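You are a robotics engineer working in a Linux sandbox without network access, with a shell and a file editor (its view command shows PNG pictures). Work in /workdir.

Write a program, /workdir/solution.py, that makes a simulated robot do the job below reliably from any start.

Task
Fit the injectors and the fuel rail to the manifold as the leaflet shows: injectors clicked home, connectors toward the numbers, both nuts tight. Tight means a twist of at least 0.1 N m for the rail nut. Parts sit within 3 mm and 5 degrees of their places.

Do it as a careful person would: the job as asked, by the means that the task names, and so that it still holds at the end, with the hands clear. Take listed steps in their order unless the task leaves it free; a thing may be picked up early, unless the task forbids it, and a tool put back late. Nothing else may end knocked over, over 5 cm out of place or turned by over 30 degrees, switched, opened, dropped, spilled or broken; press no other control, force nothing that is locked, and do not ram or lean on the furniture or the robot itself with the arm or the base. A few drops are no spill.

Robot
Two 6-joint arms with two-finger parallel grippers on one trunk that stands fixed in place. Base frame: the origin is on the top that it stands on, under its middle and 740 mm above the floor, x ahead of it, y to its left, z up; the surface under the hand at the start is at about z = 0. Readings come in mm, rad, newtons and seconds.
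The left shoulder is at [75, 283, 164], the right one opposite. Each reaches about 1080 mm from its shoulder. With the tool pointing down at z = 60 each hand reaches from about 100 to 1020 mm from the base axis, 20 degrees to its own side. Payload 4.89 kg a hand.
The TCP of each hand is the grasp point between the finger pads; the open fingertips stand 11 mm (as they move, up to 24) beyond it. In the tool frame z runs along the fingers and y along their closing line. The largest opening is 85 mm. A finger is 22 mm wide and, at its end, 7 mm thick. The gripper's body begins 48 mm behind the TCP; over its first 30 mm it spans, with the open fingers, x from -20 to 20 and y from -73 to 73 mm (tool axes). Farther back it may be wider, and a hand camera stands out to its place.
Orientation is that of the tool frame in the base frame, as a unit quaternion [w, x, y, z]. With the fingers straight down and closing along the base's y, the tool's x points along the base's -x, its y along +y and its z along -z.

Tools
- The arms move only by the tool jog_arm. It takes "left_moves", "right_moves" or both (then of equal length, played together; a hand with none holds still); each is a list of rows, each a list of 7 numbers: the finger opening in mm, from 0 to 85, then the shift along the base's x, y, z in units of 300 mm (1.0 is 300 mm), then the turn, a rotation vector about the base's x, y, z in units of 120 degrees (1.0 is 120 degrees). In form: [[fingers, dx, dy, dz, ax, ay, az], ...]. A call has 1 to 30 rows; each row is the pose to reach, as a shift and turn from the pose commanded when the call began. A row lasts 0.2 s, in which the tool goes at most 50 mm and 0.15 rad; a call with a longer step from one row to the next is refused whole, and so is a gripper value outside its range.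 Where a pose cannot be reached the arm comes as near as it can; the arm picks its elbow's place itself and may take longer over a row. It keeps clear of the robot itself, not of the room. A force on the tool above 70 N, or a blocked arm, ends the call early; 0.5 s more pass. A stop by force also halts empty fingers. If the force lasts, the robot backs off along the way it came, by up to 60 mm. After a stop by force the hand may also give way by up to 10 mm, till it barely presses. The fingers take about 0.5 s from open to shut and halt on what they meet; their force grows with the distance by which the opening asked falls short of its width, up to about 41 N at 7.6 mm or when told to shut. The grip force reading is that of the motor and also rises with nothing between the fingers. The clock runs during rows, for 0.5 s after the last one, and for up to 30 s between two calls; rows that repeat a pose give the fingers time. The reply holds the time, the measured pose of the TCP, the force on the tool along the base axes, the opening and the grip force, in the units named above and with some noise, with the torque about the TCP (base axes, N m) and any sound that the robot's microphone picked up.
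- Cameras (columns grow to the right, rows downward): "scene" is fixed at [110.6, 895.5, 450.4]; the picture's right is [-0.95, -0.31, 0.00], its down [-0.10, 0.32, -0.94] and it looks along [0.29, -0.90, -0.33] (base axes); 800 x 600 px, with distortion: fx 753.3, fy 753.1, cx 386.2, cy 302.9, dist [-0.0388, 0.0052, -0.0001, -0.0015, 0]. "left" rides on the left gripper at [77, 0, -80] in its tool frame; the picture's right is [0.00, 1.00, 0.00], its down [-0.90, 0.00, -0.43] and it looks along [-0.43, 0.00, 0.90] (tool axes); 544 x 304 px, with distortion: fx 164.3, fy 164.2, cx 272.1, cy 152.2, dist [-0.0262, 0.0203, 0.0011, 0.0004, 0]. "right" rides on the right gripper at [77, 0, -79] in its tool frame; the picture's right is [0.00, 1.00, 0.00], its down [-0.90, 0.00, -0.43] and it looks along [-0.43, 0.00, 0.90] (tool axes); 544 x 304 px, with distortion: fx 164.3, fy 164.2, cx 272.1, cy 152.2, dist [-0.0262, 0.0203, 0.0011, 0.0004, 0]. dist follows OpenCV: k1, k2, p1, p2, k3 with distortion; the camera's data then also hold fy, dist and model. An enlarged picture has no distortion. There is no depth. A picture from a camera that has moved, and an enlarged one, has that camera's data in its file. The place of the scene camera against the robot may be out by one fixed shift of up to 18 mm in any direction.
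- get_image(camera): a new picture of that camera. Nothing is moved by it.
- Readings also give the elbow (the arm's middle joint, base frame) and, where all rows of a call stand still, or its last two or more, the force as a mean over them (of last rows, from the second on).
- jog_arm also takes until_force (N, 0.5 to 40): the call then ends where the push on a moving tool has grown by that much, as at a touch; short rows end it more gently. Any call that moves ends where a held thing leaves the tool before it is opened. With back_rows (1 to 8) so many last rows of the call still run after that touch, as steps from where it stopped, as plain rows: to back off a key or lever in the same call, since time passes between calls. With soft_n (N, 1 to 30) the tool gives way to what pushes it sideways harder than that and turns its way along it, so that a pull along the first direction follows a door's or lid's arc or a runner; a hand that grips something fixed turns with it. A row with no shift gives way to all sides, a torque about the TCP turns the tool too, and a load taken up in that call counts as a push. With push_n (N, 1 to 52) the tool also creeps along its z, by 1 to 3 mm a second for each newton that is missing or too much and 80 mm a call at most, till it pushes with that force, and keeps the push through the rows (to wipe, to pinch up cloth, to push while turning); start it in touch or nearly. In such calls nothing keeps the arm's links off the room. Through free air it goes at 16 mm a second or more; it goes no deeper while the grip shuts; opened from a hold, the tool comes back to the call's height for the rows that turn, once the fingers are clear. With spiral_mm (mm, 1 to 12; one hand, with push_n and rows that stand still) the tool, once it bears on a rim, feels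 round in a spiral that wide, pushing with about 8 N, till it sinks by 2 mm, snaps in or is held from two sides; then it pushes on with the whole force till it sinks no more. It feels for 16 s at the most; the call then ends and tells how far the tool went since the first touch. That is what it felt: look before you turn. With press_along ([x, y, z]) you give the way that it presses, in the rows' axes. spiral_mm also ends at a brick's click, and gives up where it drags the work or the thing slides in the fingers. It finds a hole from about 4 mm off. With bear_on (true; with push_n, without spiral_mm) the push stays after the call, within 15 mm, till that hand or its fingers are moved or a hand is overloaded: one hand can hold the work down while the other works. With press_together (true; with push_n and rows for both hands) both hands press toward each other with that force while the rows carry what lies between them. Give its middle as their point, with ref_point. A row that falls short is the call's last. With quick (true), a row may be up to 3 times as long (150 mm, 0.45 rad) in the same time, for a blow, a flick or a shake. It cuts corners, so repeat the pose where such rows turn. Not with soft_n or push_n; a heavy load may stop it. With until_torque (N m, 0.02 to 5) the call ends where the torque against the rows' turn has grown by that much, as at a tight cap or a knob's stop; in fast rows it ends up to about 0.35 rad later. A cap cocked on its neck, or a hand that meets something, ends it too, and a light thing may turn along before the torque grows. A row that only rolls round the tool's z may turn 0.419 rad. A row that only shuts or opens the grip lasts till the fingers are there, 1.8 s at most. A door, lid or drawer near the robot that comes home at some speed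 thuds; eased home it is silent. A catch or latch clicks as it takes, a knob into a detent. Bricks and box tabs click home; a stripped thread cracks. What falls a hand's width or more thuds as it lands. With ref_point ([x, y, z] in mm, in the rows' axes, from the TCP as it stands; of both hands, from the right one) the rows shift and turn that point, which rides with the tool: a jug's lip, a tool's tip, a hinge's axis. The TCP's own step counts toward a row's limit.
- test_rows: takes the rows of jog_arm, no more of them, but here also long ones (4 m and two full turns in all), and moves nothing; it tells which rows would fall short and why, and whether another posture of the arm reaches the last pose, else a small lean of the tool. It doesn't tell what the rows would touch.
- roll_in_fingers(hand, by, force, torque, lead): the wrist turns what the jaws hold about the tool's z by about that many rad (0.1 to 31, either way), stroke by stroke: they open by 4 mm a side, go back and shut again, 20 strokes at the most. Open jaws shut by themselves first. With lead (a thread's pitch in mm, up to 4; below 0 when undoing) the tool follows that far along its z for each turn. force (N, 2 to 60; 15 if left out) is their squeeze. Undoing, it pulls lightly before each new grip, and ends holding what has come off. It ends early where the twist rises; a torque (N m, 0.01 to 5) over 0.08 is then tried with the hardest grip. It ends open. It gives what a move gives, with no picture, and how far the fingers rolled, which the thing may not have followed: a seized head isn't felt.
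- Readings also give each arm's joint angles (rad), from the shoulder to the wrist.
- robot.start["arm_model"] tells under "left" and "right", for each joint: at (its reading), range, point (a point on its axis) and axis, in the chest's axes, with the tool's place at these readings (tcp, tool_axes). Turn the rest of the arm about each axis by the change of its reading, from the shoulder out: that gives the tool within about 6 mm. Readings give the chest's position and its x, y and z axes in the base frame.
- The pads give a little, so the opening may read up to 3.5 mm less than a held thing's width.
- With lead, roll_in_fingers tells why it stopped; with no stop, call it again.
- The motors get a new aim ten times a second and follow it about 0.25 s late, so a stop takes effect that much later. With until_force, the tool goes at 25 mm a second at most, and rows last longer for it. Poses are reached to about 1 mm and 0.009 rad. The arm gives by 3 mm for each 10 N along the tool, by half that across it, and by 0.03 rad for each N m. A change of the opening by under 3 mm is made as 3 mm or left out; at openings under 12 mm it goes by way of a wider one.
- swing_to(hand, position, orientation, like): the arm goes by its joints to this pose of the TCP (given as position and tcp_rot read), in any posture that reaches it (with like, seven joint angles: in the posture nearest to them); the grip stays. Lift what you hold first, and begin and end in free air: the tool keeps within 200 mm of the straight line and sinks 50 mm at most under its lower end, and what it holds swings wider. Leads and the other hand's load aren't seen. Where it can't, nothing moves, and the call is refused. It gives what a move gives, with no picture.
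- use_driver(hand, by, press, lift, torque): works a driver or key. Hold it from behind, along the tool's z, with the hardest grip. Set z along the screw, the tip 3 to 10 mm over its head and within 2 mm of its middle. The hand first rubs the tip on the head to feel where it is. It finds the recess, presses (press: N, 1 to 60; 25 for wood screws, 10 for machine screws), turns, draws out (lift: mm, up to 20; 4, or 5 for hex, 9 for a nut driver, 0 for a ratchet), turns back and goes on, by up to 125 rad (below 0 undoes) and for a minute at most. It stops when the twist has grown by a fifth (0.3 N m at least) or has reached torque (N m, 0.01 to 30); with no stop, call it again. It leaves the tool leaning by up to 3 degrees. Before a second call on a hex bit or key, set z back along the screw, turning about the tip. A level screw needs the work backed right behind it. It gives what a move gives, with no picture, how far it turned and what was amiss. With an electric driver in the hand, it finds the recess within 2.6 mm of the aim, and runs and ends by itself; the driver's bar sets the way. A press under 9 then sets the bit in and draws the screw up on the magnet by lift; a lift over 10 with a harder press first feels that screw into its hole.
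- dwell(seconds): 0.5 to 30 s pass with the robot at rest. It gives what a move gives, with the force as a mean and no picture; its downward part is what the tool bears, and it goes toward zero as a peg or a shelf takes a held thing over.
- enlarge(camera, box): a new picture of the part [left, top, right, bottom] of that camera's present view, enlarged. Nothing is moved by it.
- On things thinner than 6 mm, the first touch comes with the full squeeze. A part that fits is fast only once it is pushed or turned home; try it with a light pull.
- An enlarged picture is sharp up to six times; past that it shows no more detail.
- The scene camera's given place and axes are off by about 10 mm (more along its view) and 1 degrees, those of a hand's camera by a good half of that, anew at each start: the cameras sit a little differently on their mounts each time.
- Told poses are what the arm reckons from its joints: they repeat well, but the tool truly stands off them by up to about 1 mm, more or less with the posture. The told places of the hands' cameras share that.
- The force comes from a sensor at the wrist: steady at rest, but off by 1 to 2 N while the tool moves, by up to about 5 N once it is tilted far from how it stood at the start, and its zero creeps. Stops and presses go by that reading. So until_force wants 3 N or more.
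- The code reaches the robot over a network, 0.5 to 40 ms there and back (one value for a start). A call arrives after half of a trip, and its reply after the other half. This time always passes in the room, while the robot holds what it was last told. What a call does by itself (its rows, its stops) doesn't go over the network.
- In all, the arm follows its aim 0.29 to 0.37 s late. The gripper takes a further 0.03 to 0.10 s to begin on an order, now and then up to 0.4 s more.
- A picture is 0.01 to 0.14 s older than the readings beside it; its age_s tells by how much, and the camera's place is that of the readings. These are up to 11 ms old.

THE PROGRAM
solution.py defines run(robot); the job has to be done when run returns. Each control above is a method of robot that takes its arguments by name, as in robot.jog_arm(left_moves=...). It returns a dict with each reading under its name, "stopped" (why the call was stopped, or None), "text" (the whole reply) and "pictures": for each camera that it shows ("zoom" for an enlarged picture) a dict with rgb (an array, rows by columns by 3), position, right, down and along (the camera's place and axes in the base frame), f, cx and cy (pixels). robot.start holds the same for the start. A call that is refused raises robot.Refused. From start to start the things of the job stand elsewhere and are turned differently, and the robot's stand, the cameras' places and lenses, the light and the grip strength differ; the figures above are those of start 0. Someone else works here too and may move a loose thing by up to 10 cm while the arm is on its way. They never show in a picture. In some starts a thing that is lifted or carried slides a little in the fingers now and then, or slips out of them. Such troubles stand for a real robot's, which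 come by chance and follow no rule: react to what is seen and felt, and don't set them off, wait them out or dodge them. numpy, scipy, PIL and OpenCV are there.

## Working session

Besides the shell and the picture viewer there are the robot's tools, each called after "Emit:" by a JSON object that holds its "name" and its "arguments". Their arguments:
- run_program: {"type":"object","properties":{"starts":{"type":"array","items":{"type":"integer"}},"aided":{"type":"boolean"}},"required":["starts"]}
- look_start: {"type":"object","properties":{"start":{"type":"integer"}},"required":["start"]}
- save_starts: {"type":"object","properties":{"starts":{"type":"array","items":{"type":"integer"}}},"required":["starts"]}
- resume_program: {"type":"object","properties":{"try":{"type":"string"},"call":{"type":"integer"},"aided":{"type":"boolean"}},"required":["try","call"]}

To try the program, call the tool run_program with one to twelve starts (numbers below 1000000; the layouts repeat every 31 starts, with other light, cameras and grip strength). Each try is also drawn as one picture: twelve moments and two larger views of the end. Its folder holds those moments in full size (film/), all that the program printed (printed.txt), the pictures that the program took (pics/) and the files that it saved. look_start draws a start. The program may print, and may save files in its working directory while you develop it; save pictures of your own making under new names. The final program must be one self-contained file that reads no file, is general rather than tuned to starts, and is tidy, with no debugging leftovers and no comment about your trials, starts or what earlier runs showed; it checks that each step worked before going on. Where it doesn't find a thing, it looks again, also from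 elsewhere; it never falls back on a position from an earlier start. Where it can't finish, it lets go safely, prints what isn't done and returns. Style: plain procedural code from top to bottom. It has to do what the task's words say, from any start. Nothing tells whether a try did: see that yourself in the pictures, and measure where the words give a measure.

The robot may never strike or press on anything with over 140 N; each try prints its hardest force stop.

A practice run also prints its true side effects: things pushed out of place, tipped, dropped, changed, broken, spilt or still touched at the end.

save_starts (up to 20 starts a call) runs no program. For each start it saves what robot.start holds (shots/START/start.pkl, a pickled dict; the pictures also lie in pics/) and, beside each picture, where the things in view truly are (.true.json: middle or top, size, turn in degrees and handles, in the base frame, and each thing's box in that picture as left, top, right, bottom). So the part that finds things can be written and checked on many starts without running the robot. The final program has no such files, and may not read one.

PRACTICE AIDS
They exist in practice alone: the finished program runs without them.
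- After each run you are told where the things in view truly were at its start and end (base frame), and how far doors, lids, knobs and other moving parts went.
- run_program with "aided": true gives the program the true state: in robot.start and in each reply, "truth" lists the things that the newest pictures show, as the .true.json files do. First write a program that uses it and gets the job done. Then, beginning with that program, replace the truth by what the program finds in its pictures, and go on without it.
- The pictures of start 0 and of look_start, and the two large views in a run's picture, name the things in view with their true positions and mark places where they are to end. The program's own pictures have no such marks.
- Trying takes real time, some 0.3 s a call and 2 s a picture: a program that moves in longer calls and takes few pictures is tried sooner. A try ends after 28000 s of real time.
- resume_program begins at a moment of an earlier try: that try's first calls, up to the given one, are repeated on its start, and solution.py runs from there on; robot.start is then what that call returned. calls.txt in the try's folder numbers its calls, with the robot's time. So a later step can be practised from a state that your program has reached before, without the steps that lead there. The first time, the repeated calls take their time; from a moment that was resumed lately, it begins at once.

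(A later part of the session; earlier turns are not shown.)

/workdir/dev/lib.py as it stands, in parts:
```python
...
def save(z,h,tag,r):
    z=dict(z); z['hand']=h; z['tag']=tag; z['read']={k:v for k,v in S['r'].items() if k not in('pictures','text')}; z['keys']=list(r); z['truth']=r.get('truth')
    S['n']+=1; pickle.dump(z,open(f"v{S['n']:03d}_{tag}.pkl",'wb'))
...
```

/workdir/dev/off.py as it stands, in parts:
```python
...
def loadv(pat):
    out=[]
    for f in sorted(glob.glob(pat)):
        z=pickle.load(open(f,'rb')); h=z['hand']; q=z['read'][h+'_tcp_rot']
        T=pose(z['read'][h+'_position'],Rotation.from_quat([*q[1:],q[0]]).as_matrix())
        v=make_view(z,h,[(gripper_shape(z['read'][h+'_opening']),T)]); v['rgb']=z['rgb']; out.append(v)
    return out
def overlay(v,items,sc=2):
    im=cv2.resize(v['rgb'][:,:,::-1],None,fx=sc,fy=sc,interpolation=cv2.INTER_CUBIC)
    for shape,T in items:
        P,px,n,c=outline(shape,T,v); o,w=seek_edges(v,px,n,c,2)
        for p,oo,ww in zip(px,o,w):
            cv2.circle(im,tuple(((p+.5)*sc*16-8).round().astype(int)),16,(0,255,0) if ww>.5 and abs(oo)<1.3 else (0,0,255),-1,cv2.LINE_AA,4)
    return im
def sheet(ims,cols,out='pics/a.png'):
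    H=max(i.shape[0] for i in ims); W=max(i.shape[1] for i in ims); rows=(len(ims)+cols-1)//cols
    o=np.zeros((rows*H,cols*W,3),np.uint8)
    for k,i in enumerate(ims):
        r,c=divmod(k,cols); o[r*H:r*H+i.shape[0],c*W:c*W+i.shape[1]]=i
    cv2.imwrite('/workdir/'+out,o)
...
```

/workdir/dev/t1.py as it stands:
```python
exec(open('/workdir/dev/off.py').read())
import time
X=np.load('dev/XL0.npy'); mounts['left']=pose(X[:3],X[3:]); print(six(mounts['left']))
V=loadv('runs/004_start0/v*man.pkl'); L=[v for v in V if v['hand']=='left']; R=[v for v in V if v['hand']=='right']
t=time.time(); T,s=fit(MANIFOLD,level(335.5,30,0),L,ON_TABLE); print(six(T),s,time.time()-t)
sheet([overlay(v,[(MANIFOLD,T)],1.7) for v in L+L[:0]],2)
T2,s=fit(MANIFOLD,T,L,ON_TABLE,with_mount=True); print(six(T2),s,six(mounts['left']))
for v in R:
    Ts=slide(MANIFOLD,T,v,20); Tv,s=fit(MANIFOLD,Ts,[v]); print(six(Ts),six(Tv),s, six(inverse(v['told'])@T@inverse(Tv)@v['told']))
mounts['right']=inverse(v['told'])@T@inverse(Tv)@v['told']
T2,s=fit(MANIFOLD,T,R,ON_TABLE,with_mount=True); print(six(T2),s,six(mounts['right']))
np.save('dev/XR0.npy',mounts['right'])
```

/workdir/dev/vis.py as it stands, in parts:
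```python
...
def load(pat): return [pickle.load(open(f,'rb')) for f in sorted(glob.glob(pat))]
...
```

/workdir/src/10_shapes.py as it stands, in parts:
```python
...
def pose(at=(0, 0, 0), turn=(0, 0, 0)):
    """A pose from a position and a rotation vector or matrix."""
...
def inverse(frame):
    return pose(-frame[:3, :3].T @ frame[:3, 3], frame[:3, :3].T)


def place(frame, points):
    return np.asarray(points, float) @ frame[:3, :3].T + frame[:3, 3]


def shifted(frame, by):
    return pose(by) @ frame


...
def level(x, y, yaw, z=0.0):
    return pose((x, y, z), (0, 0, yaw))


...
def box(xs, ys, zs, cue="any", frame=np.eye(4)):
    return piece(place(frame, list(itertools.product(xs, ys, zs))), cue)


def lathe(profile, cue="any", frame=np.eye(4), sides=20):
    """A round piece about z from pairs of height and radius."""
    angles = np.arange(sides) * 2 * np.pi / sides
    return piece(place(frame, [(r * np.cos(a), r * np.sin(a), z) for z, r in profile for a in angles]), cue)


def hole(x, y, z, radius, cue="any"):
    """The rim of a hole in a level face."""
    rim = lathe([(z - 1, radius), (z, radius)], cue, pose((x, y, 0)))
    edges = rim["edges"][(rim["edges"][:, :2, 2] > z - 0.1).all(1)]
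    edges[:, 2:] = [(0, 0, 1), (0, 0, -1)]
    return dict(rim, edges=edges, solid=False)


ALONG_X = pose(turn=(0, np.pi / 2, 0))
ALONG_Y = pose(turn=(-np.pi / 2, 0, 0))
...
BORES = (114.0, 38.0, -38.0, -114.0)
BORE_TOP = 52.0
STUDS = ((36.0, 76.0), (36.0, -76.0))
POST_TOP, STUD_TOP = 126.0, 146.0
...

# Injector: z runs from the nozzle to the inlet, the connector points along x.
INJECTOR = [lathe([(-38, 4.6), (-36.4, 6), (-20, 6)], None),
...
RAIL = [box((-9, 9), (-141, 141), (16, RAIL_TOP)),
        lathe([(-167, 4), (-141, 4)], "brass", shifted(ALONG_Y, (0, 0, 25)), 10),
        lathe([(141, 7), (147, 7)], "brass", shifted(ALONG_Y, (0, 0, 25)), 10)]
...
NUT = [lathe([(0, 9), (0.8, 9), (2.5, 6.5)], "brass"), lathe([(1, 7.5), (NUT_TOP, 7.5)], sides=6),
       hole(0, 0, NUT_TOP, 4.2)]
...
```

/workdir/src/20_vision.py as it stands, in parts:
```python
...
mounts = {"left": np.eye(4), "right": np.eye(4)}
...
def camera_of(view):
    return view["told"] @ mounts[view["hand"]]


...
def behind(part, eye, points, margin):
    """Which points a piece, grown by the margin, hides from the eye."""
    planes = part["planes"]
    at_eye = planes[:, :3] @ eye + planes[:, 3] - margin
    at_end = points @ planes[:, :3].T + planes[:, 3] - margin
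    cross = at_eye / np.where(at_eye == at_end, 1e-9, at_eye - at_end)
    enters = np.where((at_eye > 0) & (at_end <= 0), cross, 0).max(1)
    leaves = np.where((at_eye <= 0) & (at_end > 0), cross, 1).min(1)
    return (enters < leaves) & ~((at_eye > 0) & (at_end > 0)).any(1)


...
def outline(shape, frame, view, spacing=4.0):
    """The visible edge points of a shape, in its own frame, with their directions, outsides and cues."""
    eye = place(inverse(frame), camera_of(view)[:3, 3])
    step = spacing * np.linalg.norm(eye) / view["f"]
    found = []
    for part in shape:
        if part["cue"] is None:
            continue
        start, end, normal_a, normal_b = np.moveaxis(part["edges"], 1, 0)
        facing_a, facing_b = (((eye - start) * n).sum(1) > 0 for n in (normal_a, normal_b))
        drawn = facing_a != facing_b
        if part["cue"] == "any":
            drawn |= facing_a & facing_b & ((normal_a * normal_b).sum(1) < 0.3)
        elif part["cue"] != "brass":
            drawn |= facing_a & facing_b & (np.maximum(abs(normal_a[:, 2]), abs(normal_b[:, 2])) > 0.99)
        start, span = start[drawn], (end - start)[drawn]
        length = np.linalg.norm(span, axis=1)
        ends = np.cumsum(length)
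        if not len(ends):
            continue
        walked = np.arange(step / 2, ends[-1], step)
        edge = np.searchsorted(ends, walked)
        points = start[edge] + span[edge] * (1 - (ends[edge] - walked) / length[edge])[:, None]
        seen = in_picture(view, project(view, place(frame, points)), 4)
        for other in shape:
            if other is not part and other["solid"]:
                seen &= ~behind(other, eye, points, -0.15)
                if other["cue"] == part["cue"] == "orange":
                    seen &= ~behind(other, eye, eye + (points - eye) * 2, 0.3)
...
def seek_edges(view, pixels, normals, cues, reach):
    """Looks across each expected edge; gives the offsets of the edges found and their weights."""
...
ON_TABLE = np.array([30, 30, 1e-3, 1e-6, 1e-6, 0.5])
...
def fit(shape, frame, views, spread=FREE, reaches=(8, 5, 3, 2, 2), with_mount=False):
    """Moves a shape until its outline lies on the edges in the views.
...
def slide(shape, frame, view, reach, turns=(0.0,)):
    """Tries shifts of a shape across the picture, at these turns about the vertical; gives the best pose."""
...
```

View /workdir/pics/a.png

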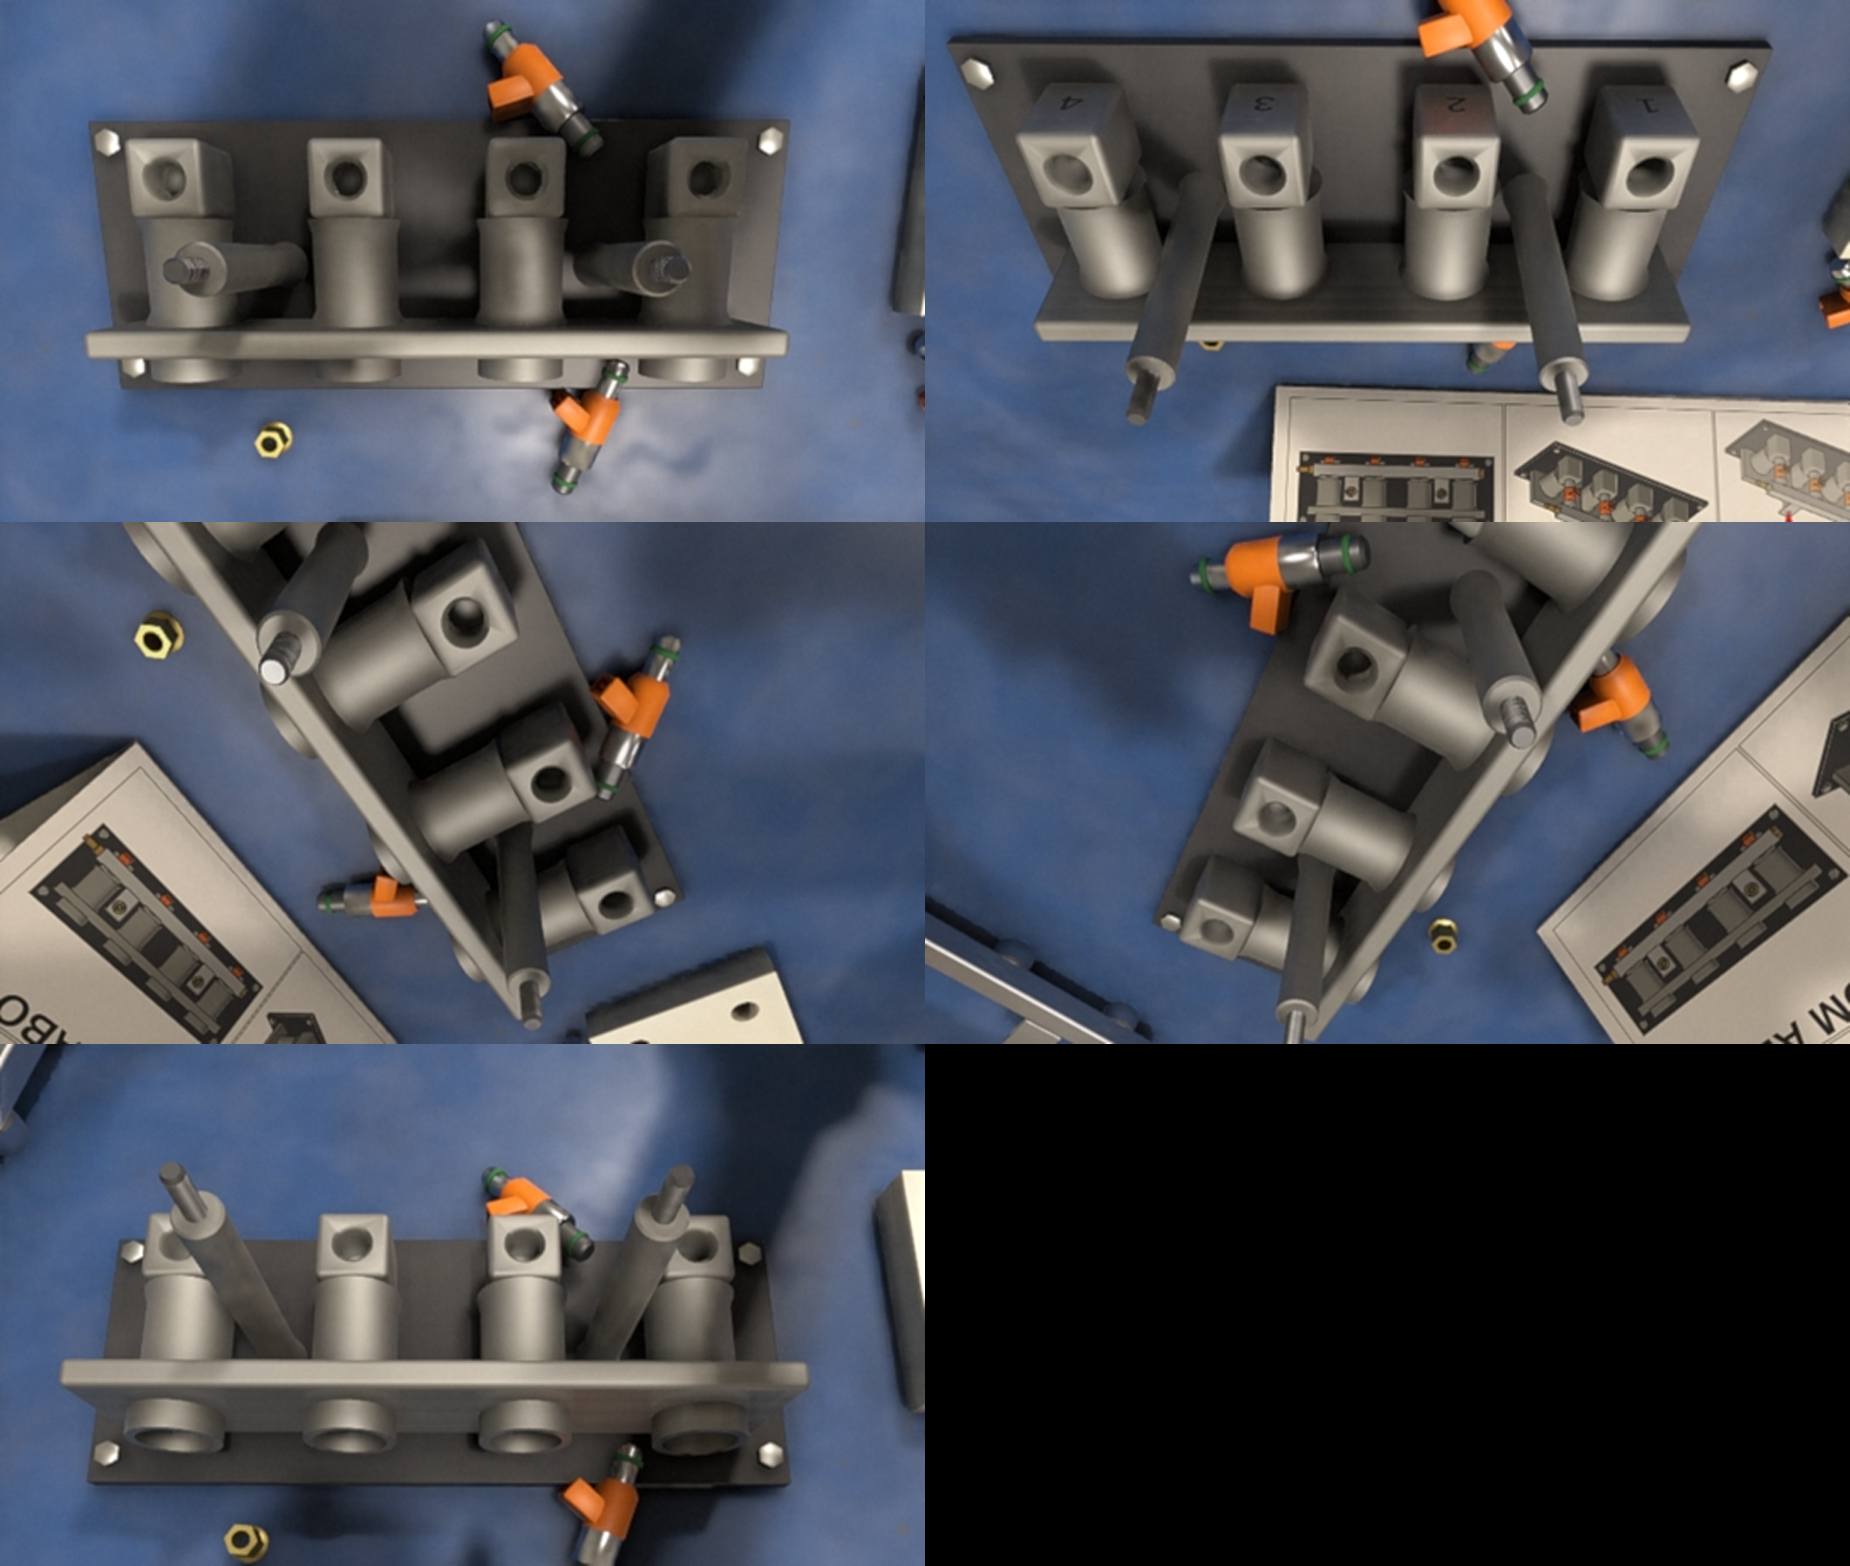

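```bash
cd /workdir; python3 - <<'E'
s=open('src/20_vision.py').read()
s=s.replace("return (enters < leaves) & ~((at_eye > 0) & (at_end > 0)).any(1)","return (enters < leaves) & ~((at_eye > 0) & (at_end > 0)).any(1) & (at_eye > 0).any()")
open('src/20_vision.py','w').write(s)
E
python3 dev/t1.py
cat > dev/dims.py <<'E'
exec(open('/workdir/dev/off.py').read())
X=np.load('dev/XL0.npy'); mounts['left']=pose(X[:3],X[3:]); mounts['right']=np.load('dev/XR0.npy')
def tune(build,P,T,V,reach=3,rounds=3):
    def cost(P):
        sh=build(P); a=b=0
        for v in V:
            _,px,n,c=outline(sh,T@level(P.get('X',0),P.get('Y',0),P.get('A',0)/200),v); o,w=seek_edges(v,px,n,c,reach); a+=(w*np.exp(-o**2/2/.9**2)).sum(); b+=len(w)
        return a/b
    best=cost(P)
    for r in range(rounds):
        d=[.8,.4,.2,.2][r]
        for k in P:
            for sg in (1,-1):
                moved=False
                for _ in range(4):
                    Q=dict(P); Q[k]+=sg*d; c=cost(Q)
                    if c>best: best,P,moved=c,Q,True
                    else: break
                if moved: break
        print(round(best,3),{k:round(v,2) for k,v in P.items()},flush=True)
    return P
def man(P):
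    M=[box((P['px0'],P['px1']),(-P['py'],P['py']),(0,P['pz'])),box((P['fx0'],P['fx1']),(-P['fy'],P['fy']),(8,P['fz']))]
    for k in (-1.5,-.5,.5,1.5):
        y=k*P['pitch']
        M+=[box((P['bx0'],P['bx1']),(y-P['by'],y+P['by']),(8,P['bz'])),hole(0,y,P['bz'],P['br']),lathe([(P['bx1'],P['rr']),(P['rx'],P['rr'])],frame=shifted(ALONG_X,(0,y,P['rz'])))]
    for y in (-P['sy'],P['sy']):
        M+=[lathe([(8,P['pr']),(P['pt'],P['pr'])],frame=pose((P['sx'],y,0))),lathe([(P['pt'],P['sr']),(P['st'],P['sr'])],frame=pose((P['sx'],y,0)))]
    for x,y in itertools.product((P['ox0'],P['ox1']),(-P['oy'],P['oy'])): M.append(lathe([(8,P['or']),(P['oz'],P['or'])],frame=pose((x,y,0)),sides=12))
    return M
if __name__=='__main__':
    V=loadv('runs/004_start0/v*man.pkl')
    T,s=fit(MANIFOLD,level(335.5,30,0),V[:5],ON_TABLE)
    P=dict(X=0,Y=0,A=0,px0=-30,px1=94,py=164,pz=8,fx0=62,fx1=72,fy=148,fz=68,pitch=76,bx0=-16,bx1=16,by=15,bz=52,br=7.5,rr=18,rx=80,rz=30,sy=76,sx=36,pr=8,pt=126,sr=3.8,st=146,ox0=-21,ox1=85,oy=155,oz=12); P['or']=5.3
    P=tune(man,P,T,V)
    sheet([overlay(v,[(man(P),T@level(P['X'],P['Y'],P['A']/200))],1.7) for v in (V[0],V[1],V[5],V[7])],2)
E
time python3 dev/dims.py
```

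```text
[ 0.43  3.5  -3.64 -0.65  0.03  0.05]
[336.1   30.26   0.     0.    -0.    -0.12] 0.5926218548137472 0.8778107166290283
[336.38  30.62  -0.     0.    -0.    -0.13] 0.6041863349242682 [ 0.22  4.06 -2.26 -0.54  0.1   0.09]
[326.4   41.82  -2.34   0.    -0.    -0.12] [328.01  38.3  -14.13  -0.06   0.44  -0.13] 0.6450869620456621 [ -8.5    8.4  -12.78  -0.44   0.06   0.01]
[331.4   34.72  -5.73   0.    -0.    -0.12] [338.82  36.93 -15.46   0.47  -0.23   0.02] 0.6765037904231197 [ -3.62  11.51 -11.29   0.23  -0.41  -0.27]
[326.87  26.75  -6.58   0.    -0.    -0.12] [328.97  29.89 -12.59   0.23  -0.69  -0.04] 0.6494727542868912 [-8.68 14.11 -5.53  0.55  0.31  0.37]
[339.    39.75  -5.71   0.    -0.    -0.12] [341.87  34.97 -15.72   0.56  -0.03  -0.13] 0.6924661448446703 [ -5.45   8.2  -12.14  -0.47  -0.23  -0.21]
[335.78  30.34   0.     0.    -0.    -0.27] 0.6653398433612873 [ -6.73   8.26 -13.59  -0.42  -0.1    0.06]
0.63 {'X': 0, 'Y': 0, 'A': 0, 'px0': -30, 'px1': 97.2, 'py': 164.8, 'pz': 8, 'fx0': 62, 'fx1': 72.8, 'fy': 146.4, 'fz': 68, 'pitch': 75.2, 'bx0': -16, 'bx1': 13.6, 'by': 15, 'bz': 52, 'br': 8.3, 'rr': 19.6, 'rx': 76.8, 'rz': 32.4, 'sy': 76, 'sx': 36, 'pr': 8.8, 'pt': 125.2, 'sr': 3.0, 'st': 146.8, 'ox0': -20.2, 'ox1': 84.2, 'oy': 155, 'oz': 11.2, 'or': 5.3}
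0.696 {'X': 0, 'Y': 0, 'A': -0.4, 'px0': -30.4, 'px1': 97.6, 'py': 164.8, 'pz': 8.4, 'fx0': 62, 'fx1': 72.4, 'fy': 146.8, 'fz': 68.4, 'pitch': 75.6, 'bx0': -16, 'bx1': 14.0, 'by': 15.4, 'bz': 51.6, 'br': 8.7, 'rr': 19.2, 'rx': 75.6, 'rz': 32.0, 'sy': 76, 'sx': 35.2, 'pr': 9.2, 'pt': 125.2, 'sr': 3.8, 'st': 146.4, 'ox0': -20.6, 'ox1': 84.2, 'oy': 155, 'oz': 11.6, 'or': 5.7}
0.708 {'X': 0, 'Y': 0, 'A': -0.2, 'px0': -30.2, 'px1': 97.4, 'py': 164.2, 'pz': 8.4, 'fx0': 61.8, 'fx1': 72.4, 'fy': 146.8, 'fz': 68.4, 'pitch': 75.8, 'bx0': -15.8, 'bx1': 13.8, 'by': 15.4, 'bz': 51.4, 'br': 8.7, 'rr': 19.2, 'rx': 75.4, 'rz': 32.0, 'sy': 75.8, 'sx': 35.4, 'pr': 9.2, 'pt': 125.2, 'sr': 3.8, 'st': 146.2, 'ox0': -20.4, 'ox1': 84.4, 'oy': 155, 'oz': 11.6, 'or': 5.7}
real	1m12.910s
user	1m12.504s
sys	0m0.089s
```

View /workdir/pics/a.png

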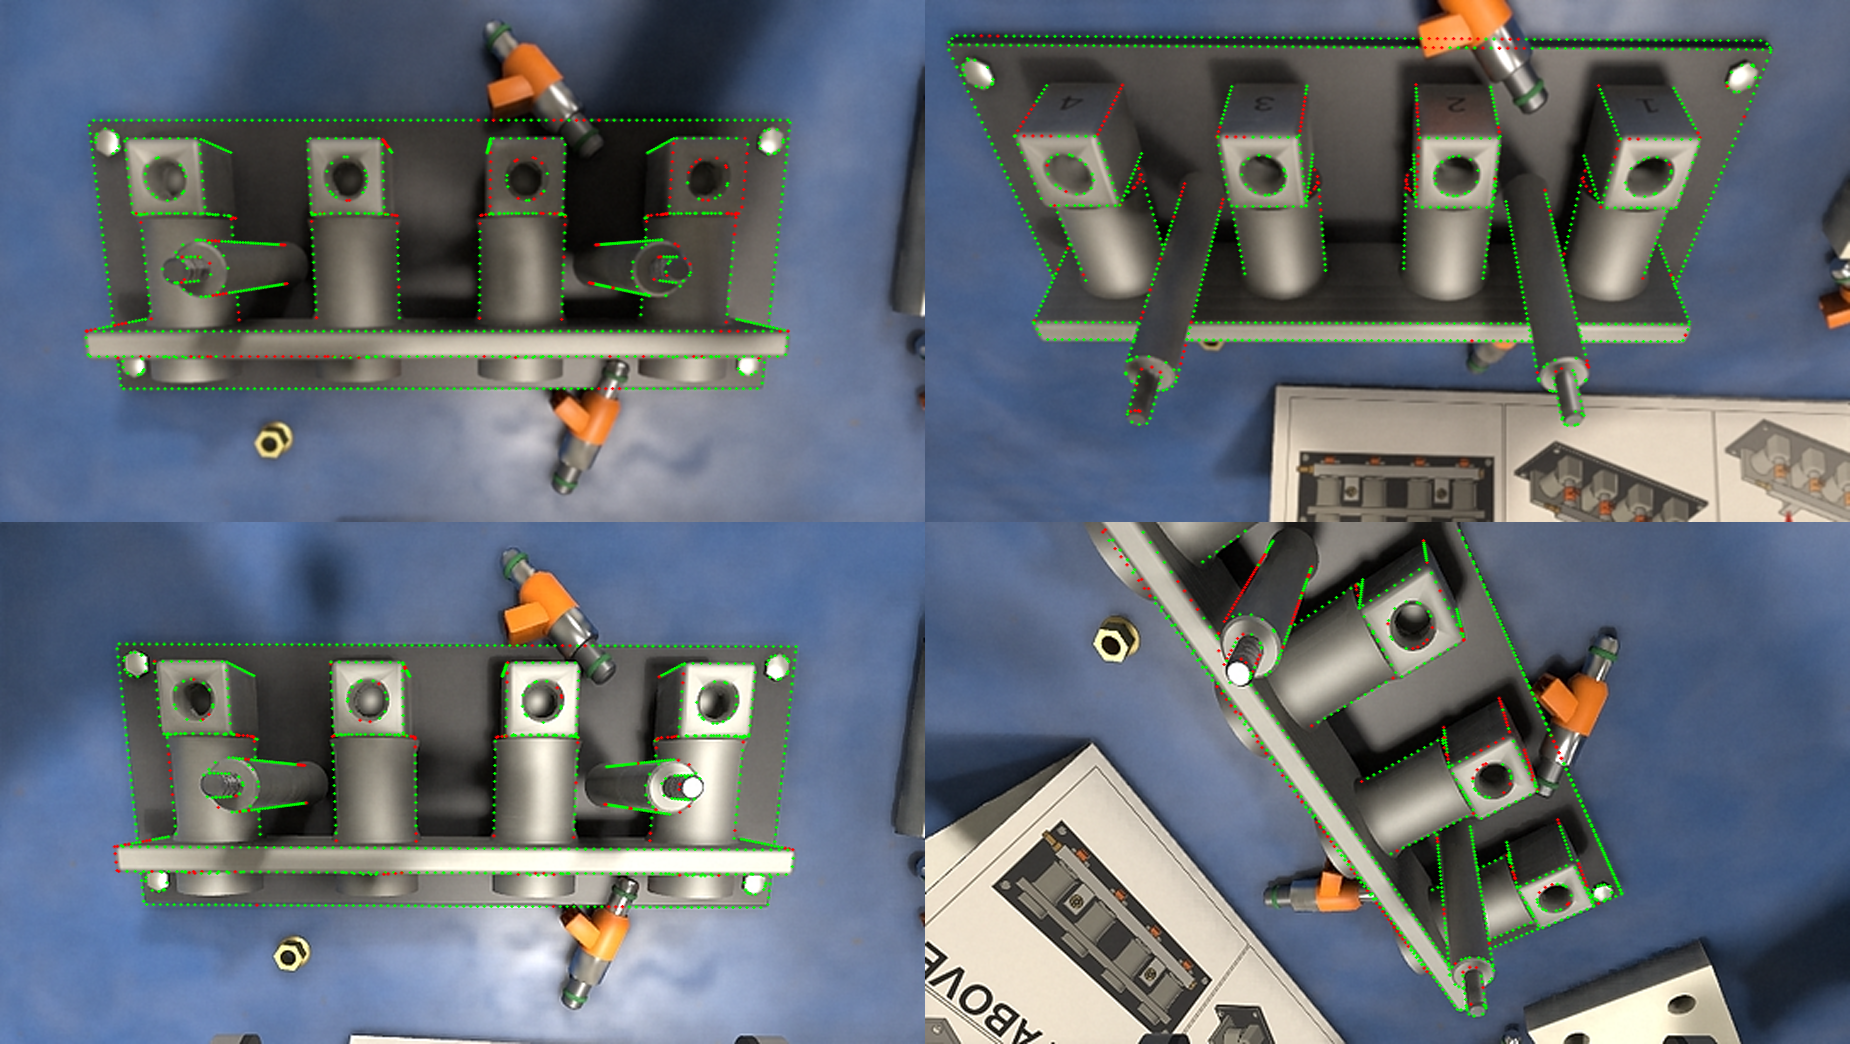

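```bash
cd /workdir; python3 - <<'E'
s=open('src/10_shapes.py').read()
a=s.index("STUDS = (("); b=s.index("# Injector: z runs")
s=s[:a]+'''STUDS = ((35.5, 76.0), (35.5, -76.0))
POST_TOP, STUD_TOP = 125.2, 146.2
MANIFOLD = [box((-30.2, 97.5), (-164.2, 164.2), (0, 8.2)), box((61.8, 72.3), (-146.8, 146.8), (8, 68.2))]
for y in BORES:
    MANIFOLD += [box((-15.8, 14), (y - 15.4, y + 15.4), (8, BORE_TOP - 0.4)), hole(0, y, BORE_TOP - 0.4, 8.6),
                 lathe([(14, 19), (82, 19)], frame=shifted(ALONG_X, (0, y, 32)))]
for x, y in STUDS:
    MANIFOLD += [lathe([(8, 9.1), (POST_TOP, 9.1)], frame=pose((x, y, 0))),
                 lathe([(POST_TOP, 3.8), (STUD_TOP, 3.8)], frame=pose((x, y, 0)))]
for x, y in itertools.product((-20.4, 84.4), (-155, 155)):
    MANIFOLD.append(lathe([(8, 5.6), (11.6, 5.6)], frame=pose((x, y, 0)), sides=12))

'''+s[b:]
open('src/10_shapes.py','w').write(s)
s=open('src/20_vision.py').read()
s=s.replace('''    step = spacing * np.linalg.norm(eye) / view["f"]
''','')
s=s.replace('''        length = np.linalg.norm(span, axis=1)
''','''        sight = start + span / 2 - eye
        length = view["f"] * np.linalg.norm(np.cross(span, sight), axis=1) / (sight * sight).sum(1) + 1e-6
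''')
s=s.replace("walked = np.arange(step / 2, ends[-1], step)","walked = np.arange(spacing / 2, ends[-1], spacing)")
open('src/20_vision.py','w').write(s)
E
cat > dev/t2.py <<'E'
exec(open('/workdir/dev/dims.py').read().split("if __name__")[0])
V=loadv('runs/004_start0/v*man.pkl')
T,s=fit(MANIFOLD,level(335.5,30,0),V[:5],ON_TABLE); print(six(T),s)
P,px,n,c=outline(MANIFOLD,T,V[0]); print(P[(abs(P[:,2]-51.6)<.01)&(abs(P[:,1]-38)<16)].round(1).tolist(), place(inverse(T),camera_of(V[0])[:3,3]))
T2,s=fit(MANIFOLD,T,V[5:],ON_TABLE,with_mount=True); print(six(T2),s,six(mounts['right'])); np.save('dev/XR0.npy',mounts['right'])
R=loadv('runs/004_start0/v02[345]*rail.pkl')+loadv('runs/005_start0/v*rail.pkl')
T0=level(186,-211,np.radians(163+90))@pose((-19.5,10,0))
Tr,s=fit(RAIL,slide(RAIL,T0,R[1],15),R,ON_TABLE); print(six(T0),six(Tr),s)
def rail(P):
    S=[box((-P['w'],P['w']),(-P['l'],P['l']),(P['z0'],P['z1'])),lathe([(-P['bl'],P['br']),(-P['l'],P['br'])],'brass',shifted(ALONG_Y,(0,0,P['bz'])),10),lathe([(P['l'],P['pr']),(P['pl'],P['pr'])],'brass',shifted(ALONG_Y,(0,0,P['bz'])),10)]
    for y in BORES: S.append(lathe([(0,11),(16,11)],None,pose((0,y,0)),12))
    for y in (-P['sy'],P['sy']): S+=[box((P['w'],P['tx']),(y-P['tw'],y+P['tw']),(P['tz']-P['tt'],P['tz'])),hole(P['hx'],y,P['tz'],P['hr'])]
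    return S
P=tune(rail,dict(X=0,Y=0,A=0,w=9,l=141,z0=16,z1=34,bl=167,br=4,bz=25,pr=7,pl=147,sy=76,tx=50,tw=12,tz=34,tt=3,hx=35.5,hr=5),Tr,R,rounds=4)
ims=[overlay(v,[(rail(P),Tr@level(P['X'],P['Y'],P['A']/200))],1.7) for v in R[3:]]
N=loadv('runs/005_start0/v*nut.pkl')+loadv('runs/004_start0/v030*nut.pkl')
Tn,s=fit(NUT,slide(NUT,level(553,-346,np.radians(148)),N[0],5,np.radians([0,20,40])),N,ON_TABLE); print(six(Tn),s)
ims+=[overlay(v,[(NUT,Tn)],1.7) for v in N[:2]]
sheet(ims,2)
E
time python3 dev/t2.py
```

```text
[336.12  30.2    0.     0.    -0.    -0.12] 0.8065694655304854
[[13.2, 22.6, 51.6], [10.2, 22.6, 51.6], [7.1, 22.6, 51.6], [4.1, 22.6, 51.6], [1.0, 22.6, 51.6], [-2.0, 22.6, 51.6], [-5.1, 22.6, 51.6], [-8.1, 22.6, 51.6], [-11.2, 22.6, 51.6], [-14.2, 22.6, 51.6], [14.0, 24.6, 51.6], [14.0, 27.7, 51.6], [14.0, 30.7, 51.6], [14.0, 33.8, 51.6], [14.0, 36.8, 51.6], [14.0, 39.9, 51.6], [14.0, 42.9, 51.6], [14.0, 45.9, 51.6], [14.0, 49.0, 51.6], [14.0, 52.0, 51.6], [-15.8, 51.7, 51.6], [-15.8, 48.6, 51.6], [-15.8, 45.6, 51.6], [-15.8, 42.5, 51.6], [-15.8, 39.4, 51.6], [-15.8, 36.3, 51.6], [-15.8, 33.3, 51.6], [-15.8, 30.2, 51.6], [-15.8, 27.1, 51.6], [-15.8, 24.0, 51.6], [-14.2, 53.4, 51.6], [-11.1, 53.4, 51.6], [-8.0, 53.4, 51.6], [-4.9, 53.4, 51.6], [-1.9, 53.4, 51.6], [1.2, 53.4, 51.6], [4.3, 53.4, 51.6], [7.4, 53.4, 51.6], [10.4, 53.4, 51.6], [13.5, 53.4, 51.6], [8.4, 39.1, 51.6], [-7.3, 33.6, 51.6], [-8.5, 37.6, 51.6], [-6.9, 32.9, 51.6], [0.3, 29.5, 51.6], [-0.7, 29.5, 51.6], [8.3, 36.4, 51.6], [7.5, 34.1, 51.6], [3.5, 30.2, 51.6], [6.5, 32.5, 51.6], [4.9, 45.1, 51.6], [6.8, 43.2, 51.6], [7.2, 42.6, 51.6], [-7.8, 41.5, 51.6], [-8.4, 39.4, 51.6], [-1.0, 46.4, 51.6], [-6.5, 43.5, 51.6], [-2.9, 46.0, 51.6]] [ 31.09715605  10.79056161 363.5653037 ]
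[335.55  30.41   0.     0.    -0.    -0.21] 0.8696039798610766 [ -6.56   7.89 -14.34  -0.46  -0.12  -0.  ]
[ 201.26 -195.28    0.     -0.     -0.   -107.  ] [ 202.43 -195.64    0.2     0.      0.   -106.82] 0.7239258725735633
0.707 {'X': 0, 'Y': 0, 'A': 0, 'w': 9, 'l': 140.2, 'z0': 15.2, 'z1': 32.4, 'bl': 167, 'br': 4.8, 'bz': 23.4, 'pr': 7, 'pl': 147, 'sy': 76, 'tx': 48.4, 'tw': 12, 'tz': 34, 'tt': 0.6, 'hx': 35.5, 'hr': 4.2}
0.728 {'X': 0, 'Y': 0, 'A': -0.4, 'w': 9, 'l': 140.2, 'z0': 15.2, 'z1': 32.4, 'bl': 167.4, 'br': 4.4, 'bz': 23.4, 'pr': 6.2, 'pl': 147, 'sy': 76, 'tx': 48.8, 'tw': 12, 'tz': 33.6, 'tt': 0.6, 'hx': 35.5, 'hr': 4.6}
0.747 {'X': 0, 'Y': -0.2, 'A': -0.2, 'w': 9, 'l': 140.2, 'z0': 15.2, 'z1': 32.2, 'bl': 167.6, 'br': 4.6, 'bz': 23.4, 'pr': 6.4, 'pl': 146.8, 'sy': 76, 'tx': 48.8, 'tw': 12, 'tz': 33.4, 'tt': 0.4, 'hx': 35.3, 'hr': 4.6}
0.747 {'X': 0, 'Y': -0.2, 'A': -0.2, 'w': 9, 'l': 140.2, 'z0': 15.4, 'z1': 32.2, 'bl': 167.6, 'br': 4.6, 'bz': 23.4, 'pr': 6.4, 'pl': 146.8, 'sy': 76, 'tx': 48.8, 'tw': 12, 'tz': 33.2, 'tt': 0.4, 'hx': 35.3, 'hr': 4.6}
[ 553.41 -344.72    0.11   -0.     -0.    177.5 ] 0.684897773383974
real	0m14.655s
user	0m14.148s
sys	0m0.294s
```

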